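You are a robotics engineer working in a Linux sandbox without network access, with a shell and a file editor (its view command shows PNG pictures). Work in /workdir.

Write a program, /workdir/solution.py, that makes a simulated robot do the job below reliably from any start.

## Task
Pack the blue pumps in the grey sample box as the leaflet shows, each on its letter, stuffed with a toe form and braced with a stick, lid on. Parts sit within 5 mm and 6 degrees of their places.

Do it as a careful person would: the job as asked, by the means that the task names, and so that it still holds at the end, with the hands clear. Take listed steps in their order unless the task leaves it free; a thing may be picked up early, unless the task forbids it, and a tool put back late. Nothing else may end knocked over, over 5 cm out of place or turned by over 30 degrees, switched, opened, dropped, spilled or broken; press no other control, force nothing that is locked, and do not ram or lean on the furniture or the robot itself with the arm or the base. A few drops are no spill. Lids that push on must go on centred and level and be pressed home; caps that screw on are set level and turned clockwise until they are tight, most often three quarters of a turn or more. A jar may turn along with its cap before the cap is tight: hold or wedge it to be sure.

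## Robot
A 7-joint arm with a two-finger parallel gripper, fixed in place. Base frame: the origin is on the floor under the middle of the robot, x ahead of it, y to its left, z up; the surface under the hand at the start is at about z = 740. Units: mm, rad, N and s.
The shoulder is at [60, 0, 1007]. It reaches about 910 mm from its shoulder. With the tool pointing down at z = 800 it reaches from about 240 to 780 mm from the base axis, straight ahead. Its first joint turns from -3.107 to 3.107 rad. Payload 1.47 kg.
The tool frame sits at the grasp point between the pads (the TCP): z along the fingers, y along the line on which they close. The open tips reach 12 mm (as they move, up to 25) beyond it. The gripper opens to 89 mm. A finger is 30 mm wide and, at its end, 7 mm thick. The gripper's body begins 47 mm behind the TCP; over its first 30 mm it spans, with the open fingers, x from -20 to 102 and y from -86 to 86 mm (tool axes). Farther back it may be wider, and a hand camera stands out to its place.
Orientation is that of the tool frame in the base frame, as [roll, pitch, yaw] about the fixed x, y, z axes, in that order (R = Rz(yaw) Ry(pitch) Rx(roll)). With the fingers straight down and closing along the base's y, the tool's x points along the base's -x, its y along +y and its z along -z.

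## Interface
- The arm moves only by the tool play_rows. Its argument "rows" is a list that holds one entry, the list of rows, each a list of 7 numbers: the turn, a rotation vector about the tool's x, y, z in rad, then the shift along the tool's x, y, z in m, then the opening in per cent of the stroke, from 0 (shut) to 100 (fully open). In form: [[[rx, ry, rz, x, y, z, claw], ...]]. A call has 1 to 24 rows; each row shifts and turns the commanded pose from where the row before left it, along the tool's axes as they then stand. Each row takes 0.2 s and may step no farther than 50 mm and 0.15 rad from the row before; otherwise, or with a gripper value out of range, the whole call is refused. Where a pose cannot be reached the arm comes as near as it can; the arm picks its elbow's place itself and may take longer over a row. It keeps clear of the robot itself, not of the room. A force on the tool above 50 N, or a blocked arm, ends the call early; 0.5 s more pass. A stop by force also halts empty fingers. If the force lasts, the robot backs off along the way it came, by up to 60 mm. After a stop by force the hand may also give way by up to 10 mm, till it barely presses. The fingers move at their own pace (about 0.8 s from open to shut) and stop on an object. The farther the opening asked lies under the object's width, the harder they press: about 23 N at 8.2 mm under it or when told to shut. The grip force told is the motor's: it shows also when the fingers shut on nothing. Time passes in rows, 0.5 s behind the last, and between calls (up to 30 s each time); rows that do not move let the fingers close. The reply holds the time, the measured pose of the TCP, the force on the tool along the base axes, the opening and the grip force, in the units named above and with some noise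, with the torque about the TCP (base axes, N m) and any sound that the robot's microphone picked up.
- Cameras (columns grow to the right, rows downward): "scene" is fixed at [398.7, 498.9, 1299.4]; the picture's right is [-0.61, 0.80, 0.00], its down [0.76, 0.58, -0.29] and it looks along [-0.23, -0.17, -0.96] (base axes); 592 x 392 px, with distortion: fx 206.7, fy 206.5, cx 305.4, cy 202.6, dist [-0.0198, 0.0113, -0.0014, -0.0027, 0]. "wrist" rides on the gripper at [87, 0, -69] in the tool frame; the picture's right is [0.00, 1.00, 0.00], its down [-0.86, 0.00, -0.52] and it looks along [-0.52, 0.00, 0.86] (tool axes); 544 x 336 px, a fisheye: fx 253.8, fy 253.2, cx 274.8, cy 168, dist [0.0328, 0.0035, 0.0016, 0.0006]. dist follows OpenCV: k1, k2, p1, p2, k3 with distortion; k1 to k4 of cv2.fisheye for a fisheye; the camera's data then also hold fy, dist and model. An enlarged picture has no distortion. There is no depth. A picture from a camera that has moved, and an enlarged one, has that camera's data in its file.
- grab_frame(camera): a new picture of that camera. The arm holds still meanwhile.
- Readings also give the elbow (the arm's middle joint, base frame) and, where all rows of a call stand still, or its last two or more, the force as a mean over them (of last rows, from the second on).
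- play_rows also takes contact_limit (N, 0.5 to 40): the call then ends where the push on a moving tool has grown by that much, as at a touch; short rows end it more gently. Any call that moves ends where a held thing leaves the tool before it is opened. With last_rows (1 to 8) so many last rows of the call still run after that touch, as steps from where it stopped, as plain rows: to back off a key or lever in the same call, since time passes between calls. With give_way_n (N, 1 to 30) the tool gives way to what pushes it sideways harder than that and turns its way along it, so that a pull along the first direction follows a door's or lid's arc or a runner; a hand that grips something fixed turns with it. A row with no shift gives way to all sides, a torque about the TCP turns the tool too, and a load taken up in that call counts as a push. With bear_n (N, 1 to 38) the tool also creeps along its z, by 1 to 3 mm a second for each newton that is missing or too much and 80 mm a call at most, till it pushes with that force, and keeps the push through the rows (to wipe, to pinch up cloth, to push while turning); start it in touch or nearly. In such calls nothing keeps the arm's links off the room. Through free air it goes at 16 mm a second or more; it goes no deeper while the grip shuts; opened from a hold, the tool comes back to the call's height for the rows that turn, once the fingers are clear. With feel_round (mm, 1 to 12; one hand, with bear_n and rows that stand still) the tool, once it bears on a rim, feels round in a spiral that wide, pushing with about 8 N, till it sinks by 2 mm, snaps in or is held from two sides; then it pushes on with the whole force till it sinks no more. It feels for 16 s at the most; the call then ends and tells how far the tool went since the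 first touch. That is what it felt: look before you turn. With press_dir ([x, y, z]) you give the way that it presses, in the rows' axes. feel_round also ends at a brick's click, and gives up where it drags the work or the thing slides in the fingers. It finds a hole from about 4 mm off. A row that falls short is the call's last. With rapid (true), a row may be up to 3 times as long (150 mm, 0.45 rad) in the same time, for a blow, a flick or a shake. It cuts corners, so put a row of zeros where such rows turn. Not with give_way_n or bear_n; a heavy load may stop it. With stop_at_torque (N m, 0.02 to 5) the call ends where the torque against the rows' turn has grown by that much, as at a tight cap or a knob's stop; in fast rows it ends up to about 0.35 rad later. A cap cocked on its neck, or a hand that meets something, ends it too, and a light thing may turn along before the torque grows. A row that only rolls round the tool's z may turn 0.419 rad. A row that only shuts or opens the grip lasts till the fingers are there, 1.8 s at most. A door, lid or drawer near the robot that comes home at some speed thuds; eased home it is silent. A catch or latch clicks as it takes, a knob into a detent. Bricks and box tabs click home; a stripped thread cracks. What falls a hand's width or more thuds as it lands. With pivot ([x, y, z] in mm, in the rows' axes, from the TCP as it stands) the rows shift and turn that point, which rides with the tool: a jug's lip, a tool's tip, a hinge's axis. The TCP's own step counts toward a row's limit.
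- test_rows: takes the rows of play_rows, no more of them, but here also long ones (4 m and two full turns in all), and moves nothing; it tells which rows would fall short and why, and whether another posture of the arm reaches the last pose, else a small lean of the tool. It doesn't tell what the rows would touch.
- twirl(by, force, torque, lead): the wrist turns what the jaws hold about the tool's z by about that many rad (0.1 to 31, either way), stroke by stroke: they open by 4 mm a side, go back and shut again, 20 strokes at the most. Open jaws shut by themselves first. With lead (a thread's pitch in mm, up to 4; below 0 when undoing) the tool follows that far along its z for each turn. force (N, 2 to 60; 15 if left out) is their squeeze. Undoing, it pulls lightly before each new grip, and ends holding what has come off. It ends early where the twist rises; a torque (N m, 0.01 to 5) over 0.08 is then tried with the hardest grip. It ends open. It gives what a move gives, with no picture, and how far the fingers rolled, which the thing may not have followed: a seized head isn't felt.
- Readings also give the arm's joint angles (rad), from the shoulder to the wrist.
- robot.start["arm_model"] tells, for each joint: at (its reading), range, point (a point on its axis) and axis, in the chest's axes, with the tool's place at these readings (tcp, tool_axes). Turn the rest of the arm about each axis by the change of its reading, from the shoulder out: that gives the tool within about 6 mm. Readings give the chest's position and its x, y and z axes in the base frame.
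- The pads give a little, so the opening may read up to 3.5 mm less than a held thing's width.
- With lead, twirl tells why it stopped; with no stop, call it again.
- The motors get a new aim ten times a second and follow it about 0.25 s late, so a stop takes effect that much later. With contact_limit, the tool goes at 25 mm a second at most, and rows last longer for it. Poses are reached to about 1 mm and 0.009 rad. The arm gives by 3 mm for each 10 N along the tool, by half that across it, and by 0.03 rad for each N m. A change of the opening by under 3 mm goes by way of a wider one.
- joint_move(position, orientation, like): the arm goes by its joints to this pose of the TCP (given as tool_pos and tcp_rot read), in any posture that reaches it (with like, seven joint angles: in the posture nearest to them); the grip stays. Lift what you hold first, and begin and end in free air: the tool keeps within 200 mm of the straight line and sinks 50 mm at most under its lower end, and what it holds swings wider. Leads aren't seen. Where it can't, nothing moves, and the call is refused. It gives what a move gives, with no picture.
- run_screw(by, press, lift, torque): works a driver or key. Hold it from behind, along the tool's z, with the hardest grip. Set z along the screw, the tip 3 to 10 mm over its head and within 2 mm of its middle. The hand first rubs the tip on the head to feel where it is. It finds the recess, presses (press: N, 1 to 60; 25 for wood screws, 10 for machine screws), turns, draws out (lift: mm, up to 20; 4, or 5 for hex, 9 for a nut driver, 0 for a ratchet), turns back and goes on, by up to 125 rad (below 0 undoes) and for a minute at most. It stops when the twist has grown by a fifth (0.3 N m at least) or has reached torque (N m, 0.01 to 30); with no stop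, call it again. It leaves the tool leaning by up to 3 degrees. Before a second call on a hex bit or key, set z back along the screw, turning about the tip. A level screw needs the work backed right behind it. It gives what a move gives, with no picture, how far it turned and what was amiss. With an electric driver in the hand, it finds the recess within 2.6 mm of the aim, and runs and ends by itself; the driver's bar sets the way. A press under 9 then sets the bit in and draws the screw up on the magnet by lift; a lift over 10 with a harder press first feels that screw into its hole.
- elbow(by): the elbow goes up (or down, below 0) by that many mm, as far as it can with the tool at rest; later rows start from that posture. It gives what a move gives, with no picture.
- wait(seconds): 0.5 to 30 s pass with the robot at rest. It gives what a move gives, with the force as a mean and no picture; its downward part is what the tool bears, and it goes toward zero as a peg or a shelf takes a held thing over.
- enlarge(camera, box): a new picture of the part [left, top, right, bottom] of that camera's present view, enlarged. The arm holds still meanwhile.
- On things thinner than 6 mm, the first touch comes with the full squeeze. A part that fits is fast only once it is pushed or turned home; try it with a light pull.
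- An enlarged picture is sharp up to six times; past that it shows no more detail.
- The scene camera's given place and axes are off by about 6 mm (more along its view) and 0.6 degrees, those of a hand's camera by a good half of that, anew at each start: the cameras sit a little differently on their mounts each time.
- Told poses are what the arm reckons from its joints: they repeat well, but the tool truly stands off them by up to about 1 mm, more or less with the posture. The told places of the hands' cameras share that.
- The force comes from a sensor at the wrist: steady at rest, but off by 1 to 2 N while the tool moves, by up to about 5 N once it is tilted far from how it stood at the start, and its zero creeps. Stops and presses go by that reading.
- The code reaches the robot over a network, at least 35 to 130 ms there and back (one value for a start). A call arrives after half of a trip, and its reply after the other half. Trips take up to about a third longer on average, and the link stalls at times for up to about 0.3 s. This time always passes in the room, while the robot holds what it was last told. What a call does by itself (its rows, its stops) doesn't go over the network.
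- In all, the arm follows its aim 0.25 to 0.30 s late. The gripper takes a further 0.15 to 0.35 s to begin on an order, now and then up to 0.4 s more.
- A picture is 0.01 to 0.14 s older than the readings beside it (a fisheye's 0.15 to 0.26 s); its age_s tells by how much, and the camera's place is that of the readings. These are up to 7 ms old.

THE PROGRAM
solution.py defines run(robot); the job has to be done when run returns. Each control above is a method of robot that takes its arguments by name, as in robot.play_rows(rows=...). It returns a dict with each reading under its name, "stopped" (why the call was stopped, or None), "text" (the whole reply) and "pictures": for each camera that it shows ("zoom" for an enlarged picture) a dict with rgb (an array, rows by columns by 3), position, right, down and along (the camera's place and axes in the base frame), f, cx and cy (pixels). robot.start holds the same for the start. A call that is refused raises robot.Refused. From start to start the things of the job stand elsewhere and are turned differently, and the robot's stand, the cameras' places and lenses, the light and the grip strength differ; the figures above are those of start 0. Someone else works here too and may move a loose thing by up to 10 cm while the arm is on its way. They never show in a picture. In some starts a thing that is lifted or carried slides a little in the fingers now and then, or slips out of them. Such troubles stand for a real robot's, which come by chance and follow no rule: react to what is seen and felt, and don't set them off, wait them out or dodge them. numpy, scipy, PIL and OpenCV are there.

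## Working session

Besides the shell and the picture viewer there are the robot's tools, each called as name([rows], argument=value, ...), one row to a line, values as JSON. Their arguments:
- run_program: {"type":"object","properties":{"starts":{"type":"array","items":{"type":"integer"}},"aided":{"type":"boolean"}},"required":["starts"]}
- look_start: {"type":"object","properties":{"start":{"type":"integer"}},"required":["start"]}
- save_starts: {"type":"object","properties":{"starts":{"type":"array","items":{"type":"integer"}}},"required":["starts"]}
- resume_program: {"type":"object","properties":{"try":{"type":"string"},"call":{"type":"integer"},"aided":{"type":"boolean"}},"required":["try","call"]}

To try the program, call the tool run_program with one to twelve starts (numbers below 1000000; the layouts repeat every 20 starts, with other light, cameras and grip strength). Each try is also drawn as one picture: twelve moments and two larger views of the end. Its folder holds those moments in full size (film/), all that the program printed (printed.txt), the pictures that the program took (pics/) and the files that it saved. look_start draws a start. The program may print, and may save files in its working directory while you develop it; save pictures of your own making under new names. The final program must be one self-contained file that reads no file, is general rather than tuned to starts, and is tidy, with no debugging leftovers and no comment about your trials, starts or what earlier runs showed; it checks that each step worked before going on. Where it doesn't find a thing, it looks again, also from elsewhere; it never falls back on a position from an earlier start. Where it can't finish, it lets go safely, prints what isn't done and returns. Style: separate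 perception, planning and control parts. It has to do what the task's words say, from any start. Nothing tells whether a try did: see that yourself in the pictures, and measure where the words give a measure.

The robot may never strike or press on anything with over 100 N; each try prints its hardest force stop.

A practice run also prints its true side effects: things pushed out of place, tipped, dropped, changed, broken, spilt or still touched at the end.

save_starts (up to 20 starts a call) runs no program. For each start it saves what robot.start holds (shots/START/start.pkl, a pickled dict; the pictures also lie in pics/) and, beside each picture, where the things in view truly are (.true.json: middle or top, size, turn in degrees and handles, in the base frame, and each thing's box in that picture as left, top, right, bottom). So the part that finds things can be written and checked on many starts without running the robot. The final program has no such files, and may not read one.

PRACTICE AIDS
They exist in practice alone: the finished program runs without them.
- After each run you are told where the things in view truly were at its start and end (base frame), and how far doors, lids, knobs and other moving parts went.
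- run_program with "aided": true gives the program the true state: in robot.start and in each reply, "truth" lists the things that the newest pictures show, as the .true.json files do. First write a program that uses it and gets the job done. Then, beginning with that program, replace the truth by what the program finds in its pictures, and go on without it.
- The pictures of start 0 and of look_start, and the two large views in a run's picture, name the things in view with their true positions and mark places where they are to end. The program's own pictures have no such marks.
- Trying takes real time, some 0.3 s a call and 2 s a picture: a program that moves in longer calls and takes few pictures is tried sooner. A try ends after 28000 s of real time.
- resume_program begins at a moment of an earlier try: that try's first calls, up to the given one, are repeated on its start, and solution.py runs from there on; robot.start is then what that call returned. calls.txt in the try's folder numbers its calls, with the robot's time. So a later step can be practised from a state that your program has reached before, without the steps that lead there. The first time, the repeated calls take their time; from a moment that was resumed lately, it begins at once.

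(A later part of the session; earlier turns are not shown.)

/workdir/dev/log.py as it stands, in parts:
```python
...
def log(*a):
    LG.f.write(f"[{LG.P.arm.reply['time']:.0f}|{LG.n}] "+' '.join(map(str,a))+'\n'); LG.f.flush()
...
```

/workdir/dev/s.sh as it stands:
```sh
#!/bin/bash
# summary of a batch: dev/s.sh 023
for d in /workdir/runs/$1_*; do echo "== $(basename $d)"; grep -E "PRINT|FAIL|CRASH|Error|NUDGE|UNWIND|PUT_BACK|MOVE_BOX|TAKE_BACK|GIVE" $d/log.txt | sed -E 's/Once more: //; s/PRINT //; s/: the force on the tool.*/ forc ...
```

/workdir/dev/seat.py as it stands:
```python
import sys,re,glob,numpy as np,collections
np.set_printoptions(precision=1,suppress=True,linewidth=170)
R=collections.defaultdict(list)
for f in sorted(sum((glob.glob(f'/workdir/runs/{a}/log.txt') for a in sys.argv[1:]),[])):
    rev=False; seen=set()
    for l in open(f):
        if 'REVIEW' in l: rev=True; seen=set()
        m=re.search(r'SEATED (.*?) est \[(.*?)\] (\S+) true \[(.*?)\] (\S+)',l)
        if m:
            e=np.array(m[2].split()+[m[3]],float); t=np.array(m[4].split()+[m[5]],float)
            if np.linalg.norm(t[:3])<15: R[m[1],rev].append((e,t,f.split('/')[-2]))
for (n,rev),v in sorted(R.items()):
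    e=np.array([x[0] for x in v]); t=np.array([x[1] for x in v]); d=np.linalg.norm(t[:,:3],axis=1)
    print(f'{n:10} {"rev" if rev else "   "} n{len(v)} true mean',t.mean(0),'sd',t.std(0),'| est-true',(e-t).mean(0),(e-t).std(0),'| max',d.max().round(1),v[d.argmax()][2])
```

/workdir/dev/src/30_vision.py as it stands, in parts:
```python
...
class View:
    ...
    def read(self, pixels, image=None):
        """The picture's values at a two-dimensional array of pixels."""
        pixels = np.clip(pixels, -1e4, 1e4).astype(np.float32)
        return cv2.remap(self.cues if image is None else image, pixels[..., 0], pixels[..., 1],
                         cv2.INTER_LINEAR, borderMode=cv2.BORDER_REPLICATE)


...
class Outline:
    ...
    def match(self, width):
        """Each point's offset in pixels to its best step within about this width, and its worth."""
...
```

run_program(starts=[140,147,148,149,150,151,152,153,154,155,156,157], aided=true)

```text
start 140: the program ran to its end; ended at 739 s after 337 calls; force stops 0; side effects: none; picture: runs/052_start140/film.png
truly, at the start (base frame, mm): sample box middle [365.0, 390.0, 787.0], turned -45.0 degrees; sample box lid middle [126.0, 577.0, 756.0], turned 44.0 degrees; box divider middle [252.0, 272.0, 775.0], turned -44.0 degrees; left blue pump middle [553.0, 119.0, 781.0], turned -136.0 degrees; pulp toe form middle [548.0, 238.0, 755.0], turned -130.0 degrees; shoe stick middle [721.0, 229.0, 759.0], turned -96.0 degrees; right blue pump middle [487.0, 27.0, 781.0], turned -131.0 degrees; pulp toe form middle [630.0, 157.0, 755.0], turned -135.0 degrees; shoe stick middle [726.0, 271.0, 759.0], turned -96.0 degrees; drying sachet middle [700.0, 94.0, 748.0], turned -37.0 degrees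; heel tip carton middle [300.0, 748.0, 752.0], turned -111.0 degrees; leaflet middle [510.0, 510.0, 963.0], turned -45.0 degrees
truly, at the end (base frame, mm): sample box middle [364.0, 391.0, 787.0], turned -46.0 degrees; sample box lid middle [363.0, 391.0, 820.0], turned -46.0 degrees; leaflet middle [510.0, 510.0, 963.0], turned -45.0 degrees; stick rest middle [724.0, 249.0, 750.0], turned -6.0 degrees
truly, parts that move: pink shoebox right inner wall turns from 90 (shut) to 0 (open) degrees: 0 at the start, 0 to 0 on the way, 0 at the end; pink shoebox right wall top turns from 90 (shut) to 0 (open) degrees: 0 at the start, 0 to 0 on the way, 0 at the end; pink shoebox right outer wall turns from 90 (shut) to 0 (open) degrees: -0 at the start, -0 to -0 on the way, -0 at the end

start 147: the program ran to its end; ended at 768 s after 341 calls; force stops 0; side effects: none; picture: runs/052_start147/film.png
truly, at the start (base frame, mm): sample box middle [360.0, 387.0, 787.0], turned -43.0 degrees; sample box lid middle [144.0, 576.0, 756.0], turned 43.0 degrees; box divider middle [247.0, 271.0, 775.0], turned -35.0 degrees; left blue pump middle [553.0, 109.0, 781.0], turned -135.0 degrees; pulp toe form middle [562.0, 276.0, 755.0], turned -138.0 degrees; shoe stick middle [716.0, 206.0, 759.0], turned -109.0 degrees; right blue pump middle [488.0, 25.0, 781.0], turned -134.0 degrees; pulp toe form middle [603.0, 172.0, 755.0], turned -129.0 degrees; shoe stick middle [730.0, 246.0, 759.0], turned -109.0 degrees; drying sachet middle [694.0, 93.0, 748.0], turned -41.0 degrees; heel tip carton middle [327.0, 733.0, 752.0], turned -112.0 degrees
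truly, at the end (base frame, mm): sample box middle [360.0, 387.0, 787.0], turned -43.0 degrees; sample box lid middle [359.0, 387.0, 820.0], turned -43.0 degrees; leaflet middle [510.0, 510.0, 963.0], turned -45.0 degrees
truly, parts that move: pink shoebox right inner wall turns from 90 (shut) to 0 (open) degrees: 0 at the start, 0 to 0 on the way, 0 at the end; pink shoebox right wall top turns from 90 (shut) to 0 (open) degrees: 0 at the start, 0 to 0 on the way, 0 at the end; pink shoebox right outer wall turns from 90 (shut) to 0 (open) degrees: -0 at the start, -0 to -0 on the way, -0 at the end

start 148: the program ran to its end; ended at 688 s after 325 calls; force stops 0; side effects: none; picture: runs/052_start148/film.png
truly, at the start (base frame, mm): sample box middle [343.0, 404.0, 787.0], turned -40.0 degrees; sample box lid middle [108.0, 581.0, 756.0], turned 44.0 degrees; box divider middle [254.0, 263.0, 775.0], turned -43.0 degrees; left blue pump middle [558.0, 107.0, 781.0], turned -134.0 degrees; pulp toe form middle [545.0, 266.0, 755.0], turned -146.0 degrees; shoe stick middle [675.0, 263.0, 759.0], turned -149.0 degrees; right blue pump middle [490.0, 46.0, 781.0], turned -135.0 degrees; pulp toe form middle [639.0, 159.0, 755.0], turned -136.0 degrees; shoe stick middle [711.0, 285.0, 759.0], turned -149.0 degrees; drying sachet middle [697.0, 124.0, 748.0], turned -39.0 degrees; heel tip carton middle [331.0, 729.0, 752.0], turned -160.0 degrees
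truly, at the end (base frame, mm): sample box lid middle [342.0, 405.0, 820.0], turned -40.0 degrees; leaflet middle [510.0, 510.0, 963.0], turned -45.0 degrees; stick rest middle [692.0, 274.0, 750.0], turned -59.0 degrees
truly, parts that move: pink shoebox right inner wall turns from 90 (shut) to 0 (open) degrees: 0 at the start, 0 to 0 on the way, 0 at the end; pink shoebox right wall top turns from 90 (shut) to 0 (open) degrees: 0 at the start, 0 to 0 on the way, 0 at the end

start 149: the program ran to its end; ended at 673 s after 310 calls; force stops 0; side effects: none; picture: runs/052_start149/film.png
truly, at the start (base frame, mm): sample box middle [531.0, 119.0, 787.0], turned -89.0 degrees; sample box lid middle [496.0, 435.0, 756.0], turned 3.0 degrees; box divider middle [372.0, 77.0, 775.0], turned -91.0 degrees; left blue pump middle [475.0, -209.0, 781.0], turned -179.0 degrees; pulp toe form middle [566.0, -125.0, 755.0], turned 169.0 degrees; shoe stick middle [685.0, -194.0, 759.0], turned -169.0 degrees; right blue pump middle [369.0, -205.0, 781.0], turned -177.0 degrees; pulp toe form middle [560.0, -234.0, 755.0], turned 179.0 degrees; shoe stick middle [726.0, -186.0, 759.0], turned -169.0 degrees; drying sachet middle [579.0, -306.0, 748.0], turned -91.0 degrees; leaflet middle [722.0, 100.0, 963.0], turned -90.0 degrees; stick rest middle [705.0, -190.0, 750.0], turned -79.0 degrees
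truly, at the end (base frame, mm): sample box middle [531.0, 119.0, 787.0], turned -89.0 degrees; sample box lid middle [530.0, 119.0, 820.0], turned -89.0 degrees; leaflet middle [722.0, 100.0, 963.0], turned -90.0 degrees; stick rest middle [705.0, -190.0, 750.0], turned -79.0 degrees
truly, parts that move: pink shoebox right inner wall turns from 90 (shut) to 0 (open) degrees: 0 at the start, 0 to 0 on the way, 0 at the end

start 150: the program ran to its end; ended at 709 s after 317 calls; force stops 0; side effects: none; picture: runs/052_start150/film.png
truly, at the start (base frame, mm): sample box middle [361.0, 354.0, 787.0], turned -46.0 degrees; sample box lid middle [152.0, 554.0, 756.0], turned 49.0 degrees; box divider middle [268.0, 236.0, 775.0], turned -44.0 degrees; left blue pump middle [553.0, 109.0, 781.0], turned -135.0 degrees; pulp toe form middle [561.0, 221.0, 755.0], turned -127.0 degrees; shoe stick middle [640.0, 240.0, 759.0], turned -140.0 degrees; right blue pump middle [481.0, 52.0, 781.0], turned -134.0 degrees; pulp toe form middle [632.0, 145.0, 755.0], turned -135.0 degrees; shoe stick middle [673.0, 267.0, 759.0], turned -140.0 degrees; drying sachet middle [747.0, 150.0, 748.0], turned -30.0 degrees; heel tip carton middle [299.0, 707.0, 752.0], turned -166.0 degrees; leaflet middle [510.0, 510.0, 963.0], turned -45.0 degrees; stick rest middle [656.0, 253.0, 750.0], turned -50.0 degrees
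truly, at the end (base frame, mm): sample box middle [362.0, 354.0, 787.0], turned -46.0 degrees; sample box lid middle [361.0, 356.0, 820.0], turned -46.0 degrees; leaflet middle [510.0, 510.0, 963.0], turned -45.0 degrees; stick rest middle [656.0, 253.0, 750.0], turned -50.0 degrees
truly, parts that move: pink shoebox right inner wall turns from 90 (shut) to 0 (open) degrees: 0 at the start, 0 to 0 on the way, 0 at the end; pink shoebox right wall top turns from 90 (shut) to 0 (open) degrees: 0 at the start, 0 to 0 on the way, 0 at the end

start 151: the program ran to its end; ended at 844 s after 377 calls; force stops 0; side effects: none; picture: runs/052_start151/film.png
truly, at the start (base frame, mm): sample box middle [414.0, 93.0, 787.0], turned -97.0 degrees; sample box lid middle [402.0, 425.0, 756.0], turned -8.0 degrees; box divider middle [250.0, 100.0, 775.0], turned -88.0 degrees; left blue pump middle [368.0, -214.0, 781.0], turned -180.0 degrees; pulp toe form middle [530.0, -140.0, 755.0], turned 175.0 degrees; shoe stick middle [612.0, -207.0, 759.0], turned -174.0 degrees; right blue pump middle [263.0, -227.0, 781.0], turned 179.0 degrees; pulp toe form middle [452.0, -176.0, 755.0], turned -165.0 degrees; shoe stick middle [654.0, -202.0, 759.0], turned -174.0 degrees; drying sachet middle [531.0, -266.0, 748.0], turned -125.0 degrees; heel tip carton middle [651.0, 378.0, 752.0], turned -166.0 degrees; leaflet middle [622.0, 100.0, 963.0], turned -90.0 degrees
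truly, at the end (base frame, mm): sample box middle [417.0, 97.0, 787.0], turned -97.0 degrees; sample box lid middle [418.0, 99.0, 820.0], turned -97.0 degrees; leaflet middle [622.0, 100.0, 963.0], turned -90.0 degrees; stick rest middle [633.0, -205.0, 750.0], turned -83.0 degrees
truly, parts that move: pink shoebox right inner wall turns from 90 (shut) to 0 (open) degrees: 0 at the start, 0 to 0 on the way, 0 at the end

start 152: the program ran to its end; ended at 716 s after 330 calls; force stops 0; side effects: none; picture: runs/052_start152/film.png
truly, at the start (base frame, mm): sample box middle [370.0, 357.0, 787.0], turned -41.0 degrees; sample box lid middle [126.0, 592.0, 756.0], turned 48.0 degrees; box divider middle [247.0, 264.0, 775.0], turned -46.0 degrees; left blue pump middle [553.0, 109.0, 781.0], turned -135.0 degrees; pulp toe form middle [572.0, 232.0, 755.0], turned -134.0 degrees; shoe stick middle [716.0, 201.0, 759.0], turned -128.0 degrees; right blue pump middle [478.0, 37.0, 781.0], turned -134.0 degrees; pulp toe form middle [632.0, 156.0, 755.0], turned -143.0 degrees; shoe stick middle [742.0, 235.0, 759.0], turned -128.0 degrees; drying sachet middle [694.0, 99.0, 748.0], turned -46.0 degrees; heel tip carton middle [332.0, 695.0, 752.0], turned -147.0 degrees
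truly, at the end (base frame, mm): sample box middle [367.0, 359.0, 787.0], turned -42.0 degrees; sample box lid middle [366.0, 361.0, 820.0], turned -42.0 degrees; leaflet middle [510.0, 510.0, 963.0], turned -45.0 degrees; stick rest middle [729.0, 218.0, 750.0], turned -38.0 degrees
truly, parts that move: pink shoebox right inner wall turns from 90 (shut) to 0 (open) degrees: 0 at the start, 0 to 0 on the way, 0 at the end; pink shoebox right wall top turns from 90 (shut) to 0 (open) degrees: 0 at the start, 0 to 0 on the way, 0 at the end

start 153: the program ran to its end; ended at 710 s after 330 calls; force stops 0; side effects: none; picture: runs/052_start153/film.png
truly, at the start (base frame, mm): sample box middle [364.0, 359.0, 787.0], turned -49.0 degrees; sample box lid middle [120.0, 587.0, 756.0], turned 37.0 degrees; box divider middle [208.0, 290.0, 775.0], turned -43.0 degrees; left blue pump middle [553.0, 109.0, 781.0], turned -135.0 degrees; pulp toe form middle [559.0, 227.0, 755.0], turned -135.0 degrees; shoe stick middle [641.0, 233.0, 759.0], turned -137.0 degrees; right blue pump middle [469.0, 29.0, 781.0], turned -134.0 degrees; pulp toe form middle [635.0, 147.0, 755.0], turned -136.0 degrees; shoe stick middle [672.0, 262.0, 759.0], turned -137.0 degrees; drying sachet middle [695.0, 94.0, 748.0], turned -52.0 degrees; heel tip carton middle [321.0, 718.0, 752.0], turned -126.0 degrees; leaflet middle [510.0, 510.0, 963.0], turned -45.0 degrees; stick rest middle [656.0, 247.0, 750.0], turned -47.0 degrees
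truly, at the end (base frame, mm): sample box middle [363.0, 361.0, 787.0], turned -49.0 degrees; sample box lid middle [362.0, 360.0, 820.0], turned -49.0 degrees; leaflet middle [510.0, 510.0, 963.0], turned -45.0 degrees; stick rest middle [656.0, 247.0, 750.0], turned -47.0 degrees
truly, parts that move: pink shoebox right inner wall turns from 90 (shut) to 0 (open) degrees: 0 at the start, 0 to 0 on the way, 0 at the end; pink shoebox right wall top turns from 90 (shut) to 0 (open) degrees: 0 at the start, 0 to 0 on the way, 0 at the end

start 154: the program ran to its end; ended at 711 s after 338 calls; force stops 0; side effects: none; picture: runs/052_start154/film.png
truly, at the start (base frame, mm): sample box middle [348.0, 372.0, 787.0], turned -44.0 degrees; sample box lid middle [129.0, 587.0, 756.0], turned 47.0 degrees; box divider middle [247.0, 273.0, 775.0], turned -45.0 degrees; left blue pump middle [553.0, 109.0, 781.0], turned -135.0 degrees; pulp toe form middle [542.0, 247.0, 755.0], turned -123.0 degrees; shoe stick middle [679.0, 234.0, 759.0], turned -144.0 degrees; right blue pump middle [475.0, 43.0, 781.0], turned -135.0 degrees; pulp toe form middle [612.0, 173.0, 755.0], turned -140.0 degrees; shoe stick middle [713.0, 258.0, 759.0], turned -144.0 degrees; drying sachet middle [682.0, 114.0, 748.0], turned -47.0 degrees; heel tip carton middle [287.0, 743.0, 752.0], turned -118.0 degrees
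truly, at the end (base frame, mm): sample box middle [346.0, 375.0, 787.0], turned -45.0 degrees; sample box lid middle [345.0, 377.0, 820.0], turned -45.0 degrees; leaflet middle [510.0, 510.0, 963.0], turned -45.0 degrees; stick rest middle [696.0, 246.0, 750.0], turned -54.0 degrees
truly, parts that move: pink shoebox right inner wall turns from 90 (shut) to 0 (open) degrees: 0 at the start, 0 to 0 on the way, 0 at the end; pink shoebox right wall top turns from 90 (shut) to 0 (open) degrees: 0 at the start, 0 to 0 on the way, 0 at the end

start 155: the program ran to its end; ended at 668 s after 318 calls; force stops 0; side effects: none; picture: runs/052_start155/film.png
truly, at the start (base frame, mm): sample box middle [364.0, 357.0, 787.0], turned -44.0 degrees; sample box lid middle [146.0, 537.0, 756.0], turned 44.0 degrees; box divider middle [257.0, 251.0, 775.0], turned -48.0 degrees; left blue pump middle [550.0, 111.0, 781.0], turned -135.0 degrees; pulp toe form middle [560.0, 251.0, 755.0], turned -147.0 degrees; shoe stick middle [665.0, 263.0, 759.0], turned -142.0 degrees; right blue pump middle [473.0, 41.0, 781.0], turned -132.0 degrees; pulp toe form middle [638.0, 147.0, 755.0], turned -131.0 degrees; shoe stick middle [698.0, 289.0, 759.0], turned -142.0 degrees; drying sachet middle [713.0, 116.0, 748.0], turned -27.0 degrees; heel tip carton middle [297.0, 696.0, 752.0], turned -123.0 degrees; leaflet middle [510.0, 510.0, 963.0], turned -45.0 degrees
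truly, at the end (base frame, mm): sample box middle [363.0, 358.0, 787.0], turned -45.0 degrees; sample box lid middle [362.0, 359.0, 820.0], turned -45.0 degrees; leaflet middle [510.0, 510.0, 963.0], turned -45.0 degrees; stick rest middle [683.0, 277.0, 750.0], turned -52.0 degrees
truly, parts that move: pink shoebox right inner wall turns from 90 (shut) to 0 (open) degrees: 0 at the start, 0 to 0 on the way, 0 at the end; pink shoebox right wall top turns from 90 (shut) to 0 (open) degrees: 0 at the start, 0 to 0 on the way, 0 at the end

start 156: the program ran to its end; ended at 664 s after 316 calls; force stops 0; side effects: none; picture: runs/052_start156/film.png
truly, at the start (base frame, mm): sample box middle [505.0, 15.0, 787.0], turned -90.0 degrees; sample box lid middle [486.0, 314.0, 756.0], turned -6.0 degrees; box divider middle [361.0, 6.0, 775.0], turned -89.0 degrees; left blue pump middle [468.0, -314.0, 781.0], turned -180.0 degrees; pulp toe form middle [575.0, -245.0, 755.0], turned -170.0 degrees; shoe stick middle [666.0, -283.0, 759.0], turned 161.0 degrees; right blue pump middle [379.0, -314.0, 781.0], turned -180.0 degrees; pulp toe form middle [562.0, -329.0, 755.0], turned -180.0 degrees; shoe stick middle [706.0, -297.0, 759.0], turned 161.0 degrees; drying sachet middle [550.0, -403.0, 748.0], turned -69.0 degrees; heel tip carton middle [744.0, 319.0, 752.0], turned 160.0 degrees; leaflet middle [722.0, 0.0, 963.0], turned -90.0 degrees
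truly, at the end (base frame, mm): sample box middle [505.0, 15.0, 787.0], turned -90.0 degrees; sample box lid middle [506.0, 16.0, 820.0], turned -90.0 degrees; leaflet middle [722.0, 0.0, 963.0], turned -90.0 degrees; stick rest middle [685.0, -290.0, 750.0], turned -109.0 degrees
truly, parts that move: pink shoebox right inner wall turns from 90 (shut) to 0 (open) degrees: 0 at the start, 0 to 0 on the way, 0 at the end; pink shoebox right wall top turns from 90 (shut) to 0 (open) degrees: 0 at the start, 0 to 0 on the way, 0 at the end; pink shoebox right outer wall turns from 90 (shut) to 0 (open) degrees: -0 at the start, -0 to -0 on the way, -0 at the end

start 157: the program ran to its end; ended at 660 s after 309 calls; force stops 0; side effects: none; picture: runs/052_start157/film.png
truly, at the start (base frame, mm): sample box middle [373.0, 374.0, 787.0], turned -41.0 degrees; sample box lid middle [105.0, 599.0, 756.0], turned 47.0 degrees; box divider middle [275.0, 239.0, 775.0], turned -45.0 degrees; left blue pump middle [569.0, 106.0, 781.0], turned -135.0 degrees; pulp toe form middle [559.0, 252.0, 755.0], turned -148.0 degrees; shoe stick middle [684.0, 254.0, 759.0], turned -133.0 degrees; right blue pump middle [473.0, 50.0, 781.0], turned -134.0 degrees; pulp toe form middle [634.0, 197.0, 755.0], turned -118.0 degrees; shoe stick middle [713.0, 284.0, 759.0], turned -133.0 degrees; drying sachet middle [703.0, 125.0, 748.0], turned -53.0 degrees; heel tip carton middle [280.0, 738.0, 752.0], turned -107.0 degrees; leaflet middle [510.0, 510.0, 963.0], turned -45.0 degrees
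truly, at the end (base frame, mm): sample box middle [373.0, 375.0, 787.0], turned -41.0 degrees; sample box lid middle [373.0, 374.0, 820.0], turned -41.0 degrees; leaflet middle [510.0, 510.0, 963.0], turned -45.0 degrees; stick rest middle [698.0, 269.0, 750.0], turned -43.0 degrees
truly, parts that move: pink shoebox right inner wall turns from 90 (shut) to 0 (open) degrees: 0 at the start, 0 to 0 on the way, 0 at the end; pink shoebox right wall top turns from 90 (shut) to 0 (open) degrees: 0 at the start, 0 to 0 on the way, 0 at the end
```

```bash
cd /workdir && dev/s.sh 052 130 14; python3 dev/seat.py '052*' | grep rev | cut -c1-200 | sed -E 's/\| est.*\|/|/'
```

```text
== 052_start140
[701|321] NUDGE_LID 
== 052_start147
[728|324] NUDGE_LID 
== 052_start148
[650|309] NUDGE_LID 
== 052_start149
== 052_start150
[670|300] NUDGE_LID 
== 052_start151
[122|55] stopped in row 6: the held thing left the tool
[272|130] #33 refit toe form FAIL m0.25 n113 c0.50 (-2.4,0.6,0.3,-0.2|t0/0) dh [0. 0. 0.] [0. 0. 0.]
[737|331] #78 still lid FAIL m0.79 n70 c0.51 (1.4,2.0,0.0,0.1|t0/0) fit(-7.6,1.2,0.0,-0.5|t0/0)
[737|331] the lid is not under the hand.
[803|360] NUDGE_LID 
== 052_start152
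[423|192] #47 still lid FAIL m0.00 n135 c0.79 (49.5,-19.4,0.0,0.9|t0/0) fit(49.7,-18.6,0.0,0.6|t0/0)
[423|192] the lid is not under the hand.
[431|196] the lid is not where it was.
[677|313] NUDGE_LID 
== 052_start153
[206|101] #26 refit toe form FAIL m0.39 n86 c0.53 (-1.6,0.0,0.1,-0.0|t0/0) dh [0. 0. 0.] [0. 0. 0.]
[670|313] NUDGE_LID 
== 052_start154
[242|122] UNWIND [ -98 -13 143 120 25 48 -105] -> [ 10 5 10 110 -1 66 -109]
[648|306] the lid does not go in.
[674|322] NUDGE_LID 
== 052_start155
[630|301] NUDGE_LID 
== 052_start156
[148|72] #19 still right pump FAIL m0.00 n199 c0.03 (-21.7,-57.0,-0.5,1.0|t0/0) fit(-21.8,-52.7,-0.5,-1.3|t0/0)
[148|72] the right pump is not under the hand.
[152|75] the right pump is not where it was.
[214|109] #29 refit toe form FAIL m0.32 n100 c0.44 (-2.5,0.7,0.8,-0.1|t0/0) dh [0. 0. 0.] [0. 0. 0.]
[262|133] #35 refit toe form FAIL m0.36 n104 c0.42 (-2.4,0.9,-0.0,0.4|t0/0) dh [0. 0. 0.] [0. 0. 0.]
[624|299] NUDGE_LID 
== 052_start157
carton     rev n12 true mean [-0.5  0.   1.  -0.1] sd [0.8 1.1 0.  0.5] | max 3.1 052_start148
divider    rev n12 true mean [-0.1  0.7  0.   0. ] sd [0.7 0.4 0.  0. ] | max 1.6 052_start153
left pump  rev n12 true mean [-0.1  0.9  0.5  0.2] sd [0.5 0.7 0.  0.4] | max 2.4 052_start149
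right pump rev n12 true mean [0.1 0.1 0.5 0.1] sd [0.9 0.7 0.  0.6] | max 2.3 052_start147
sachet     rev n12 true mean [ 0.1 -0.5  1.   0. ] sd [0.5 0.9 0.  0.7] | max 2.3 052_start154
stick      rev n24 true mean [ 0.1 -0.2 -0.1 -0.2] sd [0.8 0.8 0.3 2.6] | max 2.5 052_start148
toe form   rev n24 true mean [ 1.2  0.4 -0.5  0.9] sd [1.1 0.8 0.  0.9] | max 3.6 052_start154
```

```bash
cd /workdir && cat > /tmp/s.py <<'E'
import glob,re,collections
C=collections.Counter(); N=0; seen=set()
for f in sorted(glob.glob('/workdir/runs/0[2-5]*/log.txt')):
    if f<'/workdir/runs/026': continue
    L=open(f).read().split('\n'); st=f.split('start')[1].split('/')[0]
    if not any('SURVEY' in l for l in L) or st in seen: continue
    seen.add(st); N+=1; stage=''
    for i,l in enumerate(L):
        m=re.match(r'\[(\d+)\|\d+\] (FETCH|DELIVER|DRAG|PRESS_LID|NUDGE_LID|MOVE_BOX|PUT_BACK|TAKE_BACK) ?(.*)',l)
        if m: stage=m[2]+' '+m[3]; t0=int(m[1])
        if 'STOP' in l and 'left the tool' in l and stage[:5] in('FETCH','DELIV'):
            C[stage]+=1
            if stage[:5]=='DELIV': print(f[14:26],stage,int(l[1:].split('|')[0])-t0,'s', [x[x.index('SLIDE'):][:90] for x in L[i-2:i] if 'SLIDE' in x][-1:], 'GIVE' if any('GIVE' in x for x in L) else '')
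print(N,C)
E
python3 /tmp/s.py
```

```text
026_start41/ DELIVER right pump 3 s ['SLIDE right pump [ -4.6  76.7 111.9] at [ 105. -301.   41.] tilt 0'] 
031_start78/ DELIVER stick 7 s ['SLIDE stick [112.   21.5 108.8] at [ 288. -223.    4.] tilt 173'] GIVE
031_start79/ DELIVER sachet 4 s ['SLIDE sachet [ 22.1  60.2 109.9] at [ 242. -296.    8.] tilt 0'] 
036_start90/ DELIVER right pump 1 s ['SLIDE right pump [ -0.2 -14.9 111.8] at [  91. -302.   41.] tilt 0'] GIVE
036_start90/ DELIVER right pump 7 s ['SLIDE right pump [-14.   14.4  12. ] at [193. -52.  41.] tilt 0'] GIVE
049_start124 DELIVER stick 6 s ['SLIDE stick [ 17.8   0.  138.2] at [ 265. -339.    4.] tilt 11'] 
051_start139 DELIVER toe form 6 s ['SLIDE toe form [  1.9  39.2 143.7] at [ 240. -210.   15.] tilt 0'] 
051_start139 DELIVER toe form 2 s [] 
051_start145 DELIVER left pump 5 s ['SLIDE left pump [ -8.5  -1.  172.4] at [ 169. -306.   41.] tilt 0'] 
051_start145 DELIVER toe form 3 s ['SLIDE toe form [  3.1  -0.4 138.8] at [ 269. -291.   15.] tilt 0'] 
051_start145 DELIVER carton 3 s ['SLIDE carton [-16.7   3.8 124.4] at [376. 329.  12.] tilt 0'] 
052_start151 DELIVER left pump 3 s ['SLIDE left pump [-44.7  30.2 137.4] at [ 131. -271.   41.] tilt 0'] 
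96 Counter({'FETCH left pump': 9, 'FETCH divider': 4, 'DELIVER right pump': 3, 'DELIVER toe form': 3, 'DELIVER stick': 2, 'FETCH right pump': 2, 'DELIVER left pump': 2, 'DELIVER sachet': 1, 'DELIVER carton': 1})
```

run_program(starts=[158,159,160,161,162,163,164,165,166,167,168,169], aided=true)

```text
start 158: the program ran to its end; ended at 695 s after 321 calls; force stops 0; side effects: none; picture: runs/053_start158/film.png
truly, at the start (base frame, mm): sample box middle [363.0, 376.0, 787.0], turned -43.0 degrees; sample box lid middle [117.0, 581.0, 756.0], turned 48.0 degrees; box divider middle [235.0, 272.0, 775.0], turned -39.0 degrees; left blue pump middle [553.0, 109.0, 781.0], turned -135.0 degrees; pulp toe form middle [547.0, 248.0, 755.0], turned -132.0 degrees; shoe stick middle [681.0, 215.0, 759.0], turned -127.0 degrees; right blue pump middle [468.0, 38.0, 781.0], turned -137.0 degrees; pulp toe form middle [601.0, 188.0, 755.0], turned -134.0 degrees; shoe stick middle [706.0, 249.0, 759.0], turned -127.0 degrees; drying sachet middle [691.0, 94.0, 748.0], turned -61.0 degrees; heel tip carton middle [329.0, 699.0, 752.0], turned -109.0 degrees; stick rest middle [693.0, 232.0, 750.0], turned -37.0 degrees; flannel middle [742.0, -97.0, 757.0], its own corners [[656.0, -161.0, 742.0], [757.0, -135.0, 742.0], [834.0, -45.0, 741.0], [714.0, -35.0, 741.0]], 23% lying open; leaflet middle [510.0, 510.0, 963.0], turned -45.0 degrees
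truly, at the end (base frame, mm): sample box middle [363.0, 377.0, 787.0], turned -43.0 degrees; sample box lid middle [365.0, 377.0, 820.0], turned -43.0 degrees; leaflet middle [510.0, 510.0, 963.0], turned -45.0 degrees; stick rest middle [693.0, 232.0, 750.0], turned -37.0 degrees
truly, parts that move: pink shoebox right inner wall turns from 90 (shut) to 0 (open) degrees: 0 at the start, 0 to 0 on the way, 0 at the end; pink shoebox right wall top turns from 90 (shut) to 0 (open) degrees: 0 at the start, 0 to 0 on the way, 0 at the end

start 159: the program ran to its end; ended at 691 s after 316 calls; force stops 0; side effects: none; picture: runs/053_start159/film.png
truly, at the start (base frame, mm): sample box middle [523.0, -2.0, 787.0], turned -94.0 degrees; sample box lid middle [495.0, 344.0, 756.0], turned -1.0 degrees; box divider middle [355.0, -35.0, 775.0], turned -90.0 degrees; left blue pump middle [473.0, -320.0, 781.0], turned 178.0 degrees; pulp toe form middle [561.0, -253.0, 755.0], turned 178.0 degrees; shoe stick middle [625.0, -357.0, 759.0], turned 179.0 degrees; right blue pump middle [360.0, -305.0, 781.0], turned -179.0 degrees; pulp toe form middle [558.0, -356.0, 755.0], turned -176.0 degrees; shoe stick middle [667.0, -358.0, 759.0], turned 179.0 degrees; drying sachet middle [556.0, -425.0, 748.0], turned -90.0 degrees; heel tip carton middle [710.0, 298.0, 752.0], turned -154.0 degrees; leaflet middle [722.0, 0.0, 963.0], turned -90.0 degrees
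truly, at the end (base frame, mm): sample box middle [523.0, 0.0, 787.0], turned -95.0 degrees; sample box lid middle [524.0, 2.0, 820.0], turned -95.0 degrees; leaflet middle [722.0, 0.0, 963.0], turned -90.0 degrees; stick rest middle [645.0, -357.0, 750.0], turned -91.0 degrees
truly, parts that move: pink shoebox right inner wall turns from 90 (shut) to 0 (open) degrees: 0 at the start, 0 to 0 on the way, 0 at the end; pink shoebox right wall top turns from 90 (shut) to 0 (open) degrees: 0 at the start, 0 to 0 on the way, 0 at the end; pink shoebox right outer wall turns from 90 (shut) to 0 (open) degrees: -0 at the start, -0 to -0 on the way, -0 at the end

start 160: the program ran to its end; ended at 734 s after 322 calls; force stops 0; side effects: none; picture: runs/053_start160/film.png
truly, at the start (base frame, mm): sample box middle [365.0, 390.0, 787.0], turned -45.0 degrees; sample box lid middle [126.0, 577.0, 756.0], turned 44.0 degrees; box divider middle [252.0, 272.0, 775.0], turned -44.0 degrees; left blue pump middle [553.0, 119.0, 781.0], turned -136.0 degrees; pulp toe form middle [548.0, 238.0, 755.0], turned -130.0 degrees; shoe stick middle [721.0, 229.0, 759.0], turned -96.0 degrees; right blue pump middle [487.0, 27.0, 781.0], turned -131.0 degrees; pulp toe form middle [630.0, 157.0, 755.0], turned -135.0 degrees; shoe stick middle [726.0, 271.0, 759.0], turned -96.0 degrees; drying sachet middle [700.0, 94.0, 748.0], turned -37.0 degrees; heel tip carton middle [300.0, 748.0, 752.0], turned -111.0 degrees; leaflet middle [510.0, 510.0, 963.0], turned -45.0 degrees
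truly, at the end (base frame, mm): sample box lid middle [364.0, 393.0, 820.0], turned -45.0 degrees; leaflet middle [510.0, 510.0, 963.0], turned -45.0 degrees; stick rest middle [724.0, 251.0, 750.0], turned -6.0 degrees
truly, parts that move: pink shoebox right inner wall turns from 90 (shut) to 0 (open) degrees: 0 at the start, 0 to 0 on the way, 0 at the end; pink shoebox right wall top turns from 90 (shut) to 0 (open) degrees: 0 at the start, 0 to 0 on the way, 0 at the end; pink shoebox right outer wall turns from 90 (shut) to 0 (open) degrees: -0 at the start, -0 to -0 on the way, -0 at the end

start 161: the program ran to its end; ended at 995 s after 478 calls; force stops 0; side effects: none; picture: runs/053_start161/film.png
truly, at the start (base frame, mm): sample box middle [522.0, -7.0, 787.0], turned -90.0 degrees; sample box lid middle [501.0, 333.0, 756.0], turned 3.0 degrees; box divider middle [360.0, 45.0, 775.0], turned -93.0 degrees; left blue pump middle [468.0, -314.0, 781.0], turned 180.0 degrees; pulp toe form middle [559.0, -215.0, 755.0], turned -179.0 degrees; shoe stick middle [634.0, -359.0, 759.0], turned -166.0 degrees; right blue pump middle [364.0, -326.0, 781.0], turned 177.0 degrees; pulp toe form middle [556.0, -334.0, 755.0], turned -180.0 degrees; shoe stick middle [675.0, -349.0, 759.0], turned -166.0 degrees; drying sachet middle [547.0, -405.0, 748.0], turned -89.0 degrees; heel tip carton middle [736.0, 248.0, 752.0], turned -162.0 degrees; leaflet middle [722.0, 0.0, 963.0], turned -90.0 degrees
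truly, at the end (base frame, mm): sample box middle [545.0, -6.0, 787.0], turned -90.0 degrees; sample box lid middle [545.0, -5.0, 820.0], turned -90.0 degrees; leaflet middle [722.0, 0.0, 963.0], turned -90.0 degrees; stick rest middle [654.0, -354.0, 750.0], turned -76.0 degrees
truly, parts that move: pink shoebox right inner wall turns from 90 (shut) to 0 (open) degrees: 0 at the start, 0 to 0 on the way, 0 at the end; pink shoebox right wall top turns from 90 (shut) to 0 (open) degrees: 0 at the start, 0 to 0 on the way, 0 at the end; pink shoebox right outer wall turns from 90 (shut) to 0 (open) degrees: -0 at the start, -0 to -0 on the way, -0 at the end

start 162: the program ran to its end; ended at 750 s after 336 calls; force stops 0; side effects: none; picture: runs/053_start162/film.png
truly, at the start (base frame, mm): sample box middle [520.0, 17.0, 787.0], turned -84.0 degrees; sample box lid middle [496.0, 322.0, 756.0], turned -7.0 degrees; box divider middle [355.0, 35.0, 775.0], turned -93.0 degrees; left blue pump middle [470.0, -320.0, 781.0], turned 178.0 degrees; pulp toe form middle [584.0, -228.0, 755.0], turned 168.0 degrees; shoe stick middle [674.0, -299.0, 759.0], turned 165.0 degrees; right blue pump middle [362.0, -311.0, 781.0], turned 179.0 degrees; pulp toe form middle [577.0, -315.0, 755.0], turned 167.0 degrees; shoe stick middle [714.0, -310.0, 759.0], turned 165.0 degrees; drying sachet middle [564.0, -408.0, 748.0], turned -76.0 degrees; heel tip carton middle [734.0, 247.0, 752.0], turned 149.0 degrees; stick rest middle [694.0, -305.0, 750.0], turned -105.0 degrees; flannel middle [456.0, -593.0, 757.0], its own corners [[350.0, -578.0, 742.0], [440.0, -631.0, 742.0], [558.0, -621.0, 741.0], [480.0, -529.0, 741.0]], 23%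 lying open; leaflet middle [722.0, 0.0, 963.0], turned -90.0 degrees
truly, at the end (base frame, mm): sample box middle [521.0, 20.0, 787.0], turned -85.0 degrees; sample box lid middle [520.0, 21.0, 820.0], turned -85.0 degrees; leaflet middle [722.0, 0.0, 963.0], turned -90.0 degrees; stick rest middle [693.0, -304.0, 750.0], turned -105.0 degrees
truly, parts that move: pink shoebox right inner wall turns from 90 (shut) to 0 (open) degrees: 0 at the start, 0 to 0 on the way, 0 at the end; pink shoebox right wall top turns from 90 (shut) to 0 (open) degrees: 0 at the start, 0 to 0 on the way, 0 at the end; pink shoebox right outer wall turns from 90 (shut) to 0 (open) degrees: -0 at the start, -0 to -0 on the way, -0 at the end

start 163: the program ran to its end; ended at 720 s after 324 calls; force stops 0; side effects: none; picture: runs/053_start163/film.png
truly, at the start (base frame, mm): sample box middle [524.0, 9.0, 787.0], turned -86.0 degrees; sample box lid middle [510.0, 289.0, 756.0], turned 1.0 degrees; box divider middle [355.0, 30.0, 775.0], turned -88.0 degrees; left blue pump middle [470.0, -307.0, 781.0], turned 179.0 degrees; pulp toe form middle [571.0, -218.0, 755.0], turned 167.0 degrees; shoe stick middle [662.0, -293.0, 759.0], turned 169.0 degrees; right blue pump middle [368.0, -325.0, 781.0], turned -179.0 degrees; pulp toe form middle [558.0, -347.0, 755.0], turned 169.0 degrees; shoe stick middle [703.0, -300.0, 759.0], turned 169.0 degrees; drying sachet middle [557.0, -421.0, 748.0], turned -83.0 degrees; leaflet middle [722.0, 0.0, 963.0], turned -90.0 degrees; stick rest middle [682.0, -296.0, 750.0], turned -101.0 degrees
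truly, at the end (base frame, mm): sample box middle [524.0, 10.0, 787.0], turned -86.0 degrees; sample box lid middle [523.0, 12.0, 820.0], turned -86.0 degrees; leaflet middle [722.0, 0.0, 963.0], turned -90.0 degrees; stick rest middle [683.0, -297.0, 750.0], turned -100.0 degrees
truly, parts that move: pink shoebox right inner wall turns from 90 (shut) to 0 (open) degrees: 0 at the start, 0 to 0 on the way, 0 at the end; pink shoebox right wall top turns from 90 (shut) to 0 (open) degrees: 0 at the start, 0 to 0 on the way, 0 at the end; pink shoebox right outer wall turns from 90 (shut) to 0 (open) degrees: -0 at the start, -0 to -0 on the way, -0 at the end

start 164: the program ran to its end; ended at 707 s after 331 calls; force stops 0; side effects: none; picture: runs/053_start164/film.png
truly, at the start (base frame, mm): sample box middle [336.0, 393.0, 787.0], turned -52.0 degrees; sample box lid middle [112.0, 579.0, 756.0], turned 45.0 degrees; box divider middle [239.0, 251.0, 775.0], turned -45.0 degrees; left blue pump middle [558.0, 108.0, 781.0], turned -135.0 degrees; pulp toe form middle [569.0, 226.0, 755.0], turned -140.0 degrees; shoe stick middle [661.0, 238.0, 759.0], turned -129.0 degrees; right blue pump middle [474.0, 46.0, 781.0], turned -142.0 degrees; pulp toe form middle [655.0, 142.0, 755.0], turned -139.0 degrees; shoe stick middle [687.0, 271.0, 759.0], turned -129.0 degrees; drying sachet middle [715.0, 108.0, 748.0], turned -54.0 degrees; heel tip carton middle [291.0, 752.0, 752.0], turned -145.0 degrees; leaflet middle [510.0, 511.0, 963.0], turned -45.0 degrees; stick rest middle [674.0, 254.0, 750.0], turned -39.0 degrees
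truly, at the end (base frame, mm): sample box lid middle [337.0, 392.0, 820.0], turned -38.0 degrees; leaflet middle [510.0, 511.0, 963.0], turned -45.0 degrees; stick rest middle [674.0, 254.0, 750.0], turned -39.0 degrees
truly, parts that move: pink shoebox right inner wall turns from 90 (shut) to 0 (open) degrees: 0 at the start, 0 to 0 on the way, 0 at the end; pink shoebox right wall top turns from 90 (shut) to 0 (open) degrees: 0 at the start, 0 to 0 on the way, 0 at the end; pink shoebox right outer wall turns from 90 (shut) to 0 (open) degrees: -0 at the start, -0 to -0 on the way, -0 at the end

start 165: the program ran to its end; ended at 726 s after 346 calls; force stops 0; side effects: none; picture: runs/053_start165/film.png
truly, at the start (base frame, mm): sample box middle [336.0, 394.0, 787.0], turned -50.0 degrees; sample box lid middle [124.0, 598.0, 756.0], turned 42.0 degrees; box divider middle [262.0, 244.0, 775.0], turned -46.0 degrees; left blue pump middle [553.0, 109.0, 781.0], turned -135.0 degrees; pulp toe form middle [540.0, 254.0, 755.0], turned -145.0 degrees; shoe stick middle [669.0, 262.0, 759.0], turned -147.0 degrees; right blue pump middle [490.0, 46.0, 781.0], turned -135.0 degrees; pulp toe form middle [611.0, 194.0, 755.0], turned -114.0 degrees; shoe stick middle [705.0, 285.0, 759.0], turned -147.0 degrees; drying sachet middle [720.0, 126.0, 748.0], turned -39.0 degrees; heel tip carton middle [291.0, 744.0, 752.0], turned -118.0 degrees; leaflet middle [510.0, 510.0, 963.0], turned -45.0 degrees
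truly, at the end (base frame, mm): sample box middle [335.0, 395.0, 787.0], turned -36.0 degrees; sample box lid middle [335.0, 397.0, 820.0], turned -36.0 degrees; leaflet middle [510.0, 510.0, 963.0], turned -45.0 degrees; stick rest middle [687.0, 274.0, 750.0], turned -57.0 degrees
truly, parts that move: pink shoebox right inner wall turns from 90 (shut) to 0 (open) degrees: 0 at the start, 0 to 0 on the way, 0 at the end; pink shoebox right wall top turns from 90 (shut) to 0 (open) degrees: 0 at the start, 0 to 0 on the way, 0 at the end; pink shoebox right outer wall turns from 90 (shut) to 0 (open) degrees: -0 at the start, -0 to -0 on the way, -0 at the end

start 166: the program ran to its end; ended at 724 s after 331 calls; force stops 0; side effects: none; picture: runs/053_start166/film.png
truly, at the start (base frame, mm): sample box middle [520.0, 37.0, 787.0], turned -82.0 degrees; sample box lid middle [501.0, 325.0, 756.0], turned -2.0 degrees; box divider middle [360.0, 0.0, 775.0], turned -90.0 degrees; left blue pump middle [473.0, -296.0, 781.0], turned 179.0 degrees; pulp toe form middle [576.0, -248.0, 755.0], turned 173.0 degrees; shoe stick middle [676.0, -305.0, 759.0], turned 163.0 degrees; right blue pump middle [367.0, -306.0, 781.0], turned -176.0 degrees; pulp toe form middle [576.0, -365.0, 755.0], turned 175.0 degrees; shoe stick middle [717.0, -317.0, 759.0], turned 163.0 degrees; drying sachet middle [566.0, -434.0, 748.0], turned -94.0 degrees; heel tip carton middle [716.0, 249.0, 752.0], turned -165.0 degrees; leaflet middle [722.0, 0.0, 963.0], turned -90.0 degrees; stick rest middle [696.0, -311.0, 750.0], turned -107.0 degrees
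truly, at the end (base frame, mm): sample box middle [520.0, 38.0, 787.0], turned -82.0 degrees; sample box lid middle [518.0, 40.0, 820.0], turned -82.0 degrees; leaflet middle [722.0, 0.0, 963.0], turned -90.0 degrees; stick rest middle [696.0, -311.0, 750.0], turned -107.0 degrees
truly, parts that move: pink shoebox right inner wall turns from 90 (shut) to 0 (open) degrees: 0 at the start, 0 to 0 on the way, 0 at the end; pink shoebox right wall top turns from 90 (shut) to 0 (open) degrees: 0 at the start, 0 to 0 on the way, 0 at the end; pink shoebox right outer wall turns from 90 (shut) to 0 (open) degrees: -0 at the start, -0 to -0 on the way, -0 at the end

start 167: the program ran to its end; ended at 732 s after 331 calls; force stops 0; side effects: none; picture: runs/053_start167/film.png
truly, at the start (base frame, mm): sample box middle [360.0, 387.0, 787.0], turned -43.0 degrees; sample box lid middle [144.0, 576.0, 756.0], turned 43.0 degrees; box divider middle [247.0, 271.0, 775.0], turned -35.0 degrees; left blue pump middle [553.0, 109.0, 781.0], turned -135.0 degrees; pulp toe form middle [562.0, 276.0, 755.0], turned -138.0 degrees; shoe stick middle [716.0, 206.0, 759.0], turned -109.0 degrees; right blue pump middle [488.0, 25.0, 781.0], turned -134.0 degrees; pulp toe form middle [603.0, 172.0, 755.0], turned -129.0 degrees; shoe stick middle [730.0, 246.0, 759.0], turned -109.0 degrees; drying sachet middle [694.0, 93.0, 748.0], turned -41.0 degrees; heel tip carton middle [327.0, 733.0, 752.0], turned -112.0 degrees; size label middle [-211.0, 709.0, 815.0], turned -45.0 degrees; leaflet middle [510.0, 510.0, 963.0], turned -45.0 degrees; label feeder middle [-185.0, 735.0, 777.0], turned -45.0 degrees
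truly, at the end (base frame, mm): sample box middle [359.0, 388.0, 787.0], turned -44.0 degrees; sample box lid middle [360.0, 386.0, 820.0], turned -44.0 degrees; leaflet middle [510.0, 510.0, 963.0], turned -45.0 degrees
truly, parts that move: pink shoebox right inner wall turns from 90 (shut) to 0 (open) degrees: 0 at the start, 0 to 0 on the way, 0 at the end; pink shoebox right wall top turns from 90 (shut) to 0 (open) degrees: 0 at the start, 0 to 0 on the way, 0 at the end

start 168: the program ran to its end; ended at 713 s after 322 calls; force stops 0; side effects: none; picture: runs/053_start168/film.png
truly, at the start (base frame, mm): sample box middle [343.0, 404.0, 787.0], turned -40.0 degrees; sample box lid middle [108.0, 581.0, 756.0], turned 44.0 degrees; box divider middle [254.0, 263.0, 775.0], turned -43.0 degrees; left blue pump middle [558.0, 107.0, 781.0], turned -134.0 degrees; pulp toe form middle [545.0, 266.0, 755.0], turned -146.0 degrees; shoe stick middle [675.0, 263.0, 759.0], turned -149.0 degrees; right blue pump middle [490.0, 46.0, 781.0], turned -135.0 degrees; pulp toe form middle [639.0, 159.0, 755.0], turned -136.0 degrees; shoe stick middle [711.0, 285.0, 759.0], turned -149.0 degrees; drying sachet middle [697.0, 124.0, 748.0], turned -39.0 degrees; heel tip carton middle [331.0, 729.0, 752.0], turned -160.0 degrees
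truly, at the end (base frame, mm): sample box lid middle [340.0, 405.0, 820.0], turned -40.0 degrees; leaflet middle [510.0, 510.0, 963.0], turned -45.0 degrees; stick rest middle [692.0, 274.0, 750.0], turned -59.0 degrees
truly, parts that move: pink shoebox right inner wall turns from 90 (shut) to 0 (open) degrees: 0 at the start, 0 to 0 on the way, 0 at the end; pink shoebox right wall top turns from 90 (shut) to 0 (open) degrees: 0 at the start, 0 to 0 on the way, 0 at the end; pink shoebox right outer wall turns from 90 (shut) to 0 (open) degrees: -0 at the start, -0 to -0 on the way, -0 at the end

start 169: the program ran to its end; ended at 706 s after 326 calls; force stops 0; side effects: none; picture: runs/053_start169/film.png
truly, at the start (base frame, mm): sample box middle [531.0, 119.0, 787.0], turned -89.0 degrees; sample box lid middle [496.0, 435.0, 756.0], turned 3.0 degrees; box divider middle [372.0, 77.0, 775.0], turned -91.0 degrees; left blue pump middle [475.0, -209.0, 781.0], turned -179.0 degrees; pulp toe form middle [566.0, -125.0, 755.0], turned 169.0 degrees; shoe stick middle [685.0, -194.0, 759.0], turned -169.0 degrees; right blue pump middle [369.0, -205.0, 781.0], turned -177.0 degrees; pulp toe form middle [560.0, -234.0, 755.0], turned 179.0 degrees; shoe stick middle [726.0, -186.0, 759.0], turned -169.0 degrees; drying sachet middle [579.0, -306.0, 748.0], turned -91.0 degrees; heel tip carton middle [735.0, 399.0, 752.0], turned 150.0 degrees; leaflet middle [722.0, 100.0, 963.0], turned -90.0 degrees; stick rest middle [705.0, -190.0, 750.0], turned -79.0 degrees
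truly, at the end (base frame, mm): sample box middle [532.0, 119.0, 787.0], turned -89.0 degrees; sample box lid middle [532.0, 121.0, 820.0], turned -89.0 degrees; leaflet middle [722.0, 100.0, 963.0], turned -90.0 degrees; stick rest middle [705.0, -190.0, 750.0], turned -79.0 degrees
truly, parts that move: pink shoebox right inner wall turns from 90 (shut) to 0 (open) degrees: 0 at the start, 0 to 0 on the way, 0 at the end
```

```bash
cd /workdir && dev/s.sh 053 130 14; python3 dev/seat.py '053*' | grep rev | cut -c1-200 | sed -E 's/\| est.*\|/|/'
```

```text
== 053_start158
[200|97] UNWIND [ -90 -9 135 124 7 52 -101] -> [ 19 4 3 110 0 66 -115]
[265|130] #32 refit toe form FAIL m0.32 n100 c0.49 (-1.6,0.0,-0.4,-0.1|t0/0) dh [0. 0. 0.] [0. 0. 0.]
[656|305] NUDGE_LID 
== 053_start159
[652|299] NUDGE_LID 
== 053_start160
[481|208] the arm falls short.
[495|212] the carton is not where it was.
[696|306] NUDGE_LID 
== 053_start161
[60|28] stopped in row 6: the held thing left the tool
[131|66] stopped in row 11: the held thing left the tool
[589|274] stopped in row 23: the held thing left the tool
[591|276] #67 track sachet FAIL m0.00 n136 c0.02 (32.1,26.6,138.8,-47.4|t0/180) 
[610|286] #70 find_ sachet FAIL m0.16 n97 c0.17 (31.6,25.6,138.8,-47.6|t0/180) 
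[616|289] #71 locat sachet FAIL m0.32 n18 c0.65 (31.6,25.6,0.0,-47.6|t0/180) 
[630|299] the sachet is not in the box.
[715|343] #85 track sachet FAIL m0.28 n37 c0.65 (-1.6,-1.0,-2.4,0.1|t0/180) 
[715|344] #86 track sachet FAIL m0.28 n37 c0.63 (-1.6,-1.0,-2.4,0.1|t0/180) 
[810|388] NUDGE_LID 
[832|398] NUDGE_LID 
[844|403] stopped in row 3: the held thing left the tool
[849|407] NUDGE_LID 
[865|416] NUDGE_LID 
== 053_start162
[487|215] UNWIND [-125 -69 145 48 -29 76 97] -> [ 20 4 4 110 0 66 73]
[707|317] NUDGE_LID 
== 053_start163
[277|129] the toe form does not go in.
[680|307] NUDGE_LID 
== 053_start164
[397|183] MOVE_BOX 
[413|189] #47 still box FAIL m0.21 n233 c0.26 (-1.1,-0.5,0.0,0.1|t0/0) fit(-1.6,2.3,0.0,0.1|t0/0)
[670|315] NUDGE_LID 
== 053_start165
[175|86] the right pump does not go in.
[410|194] MOVE_BOX 
[425|201] #50 still box FAIL m0.32 n223 c0.21 (-0.2,0.7,0.0,-0.1|t0/0) fit(-0.5,0.2,0.0,-0.0|t0/0)
[688|329] NUDGE_LID 
== 053_start166
[265|126] #32 refit toe form FAIL m0.33 n94 c0.27 (-1.1,0.6,0.5,0.0|t0/0) dh [0. 0. 0.] [-0. 0. -0.]
[440|199] #48 locat lid FAIL m0.42 n139 c0.67 (-41.8,16.5,0.0,0.4|t0/0) 
[682|312] NUDGE_LID 
== 053_start167
[694|315] NUDGE_LID 
== 053_start168
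[673|305] NUDGE_LID 
== 053_start169
[667|309] NUDGE_LID 
carton     rev n12 true mean [-0.8  0.1  1.  -0.1] sd [0.7 1.2 0.  0.5] | max 3.5 053_start162
divider    rev n12 true mean [-0.3  0.6  0.  -0.1] sd [0.8 0.6 0.  0.3] | max 1.8 053_start158
left pump  rev n12 true mean [0.1 0.7 0.5 0.3] sd [0.7 0.8 0.  0.5] | max 2.2 053_start162
right pump rev n12 true mean [-0.2  0.5  0.5  0.4] sd [1.4 0.9 0.  0.6] | max 4.8 053_start163
sachet     rev n13 true mean [ 0.2 -0.   1.   0.1] sd [0.6 1.  0.  0.5] | max 2.3 053_start165
stick      rev n24 true mean [ 0.1  0.1 -0.2  0.9] sd [0.7 0.6 0.2 2.4] | max 1.7 053_start168
toe form   rev n24 true mean [ 0.9  0.2 -0.5  0.7] sd [1.1 0.9 0.  0.8] | max 3.8 053_start163
```

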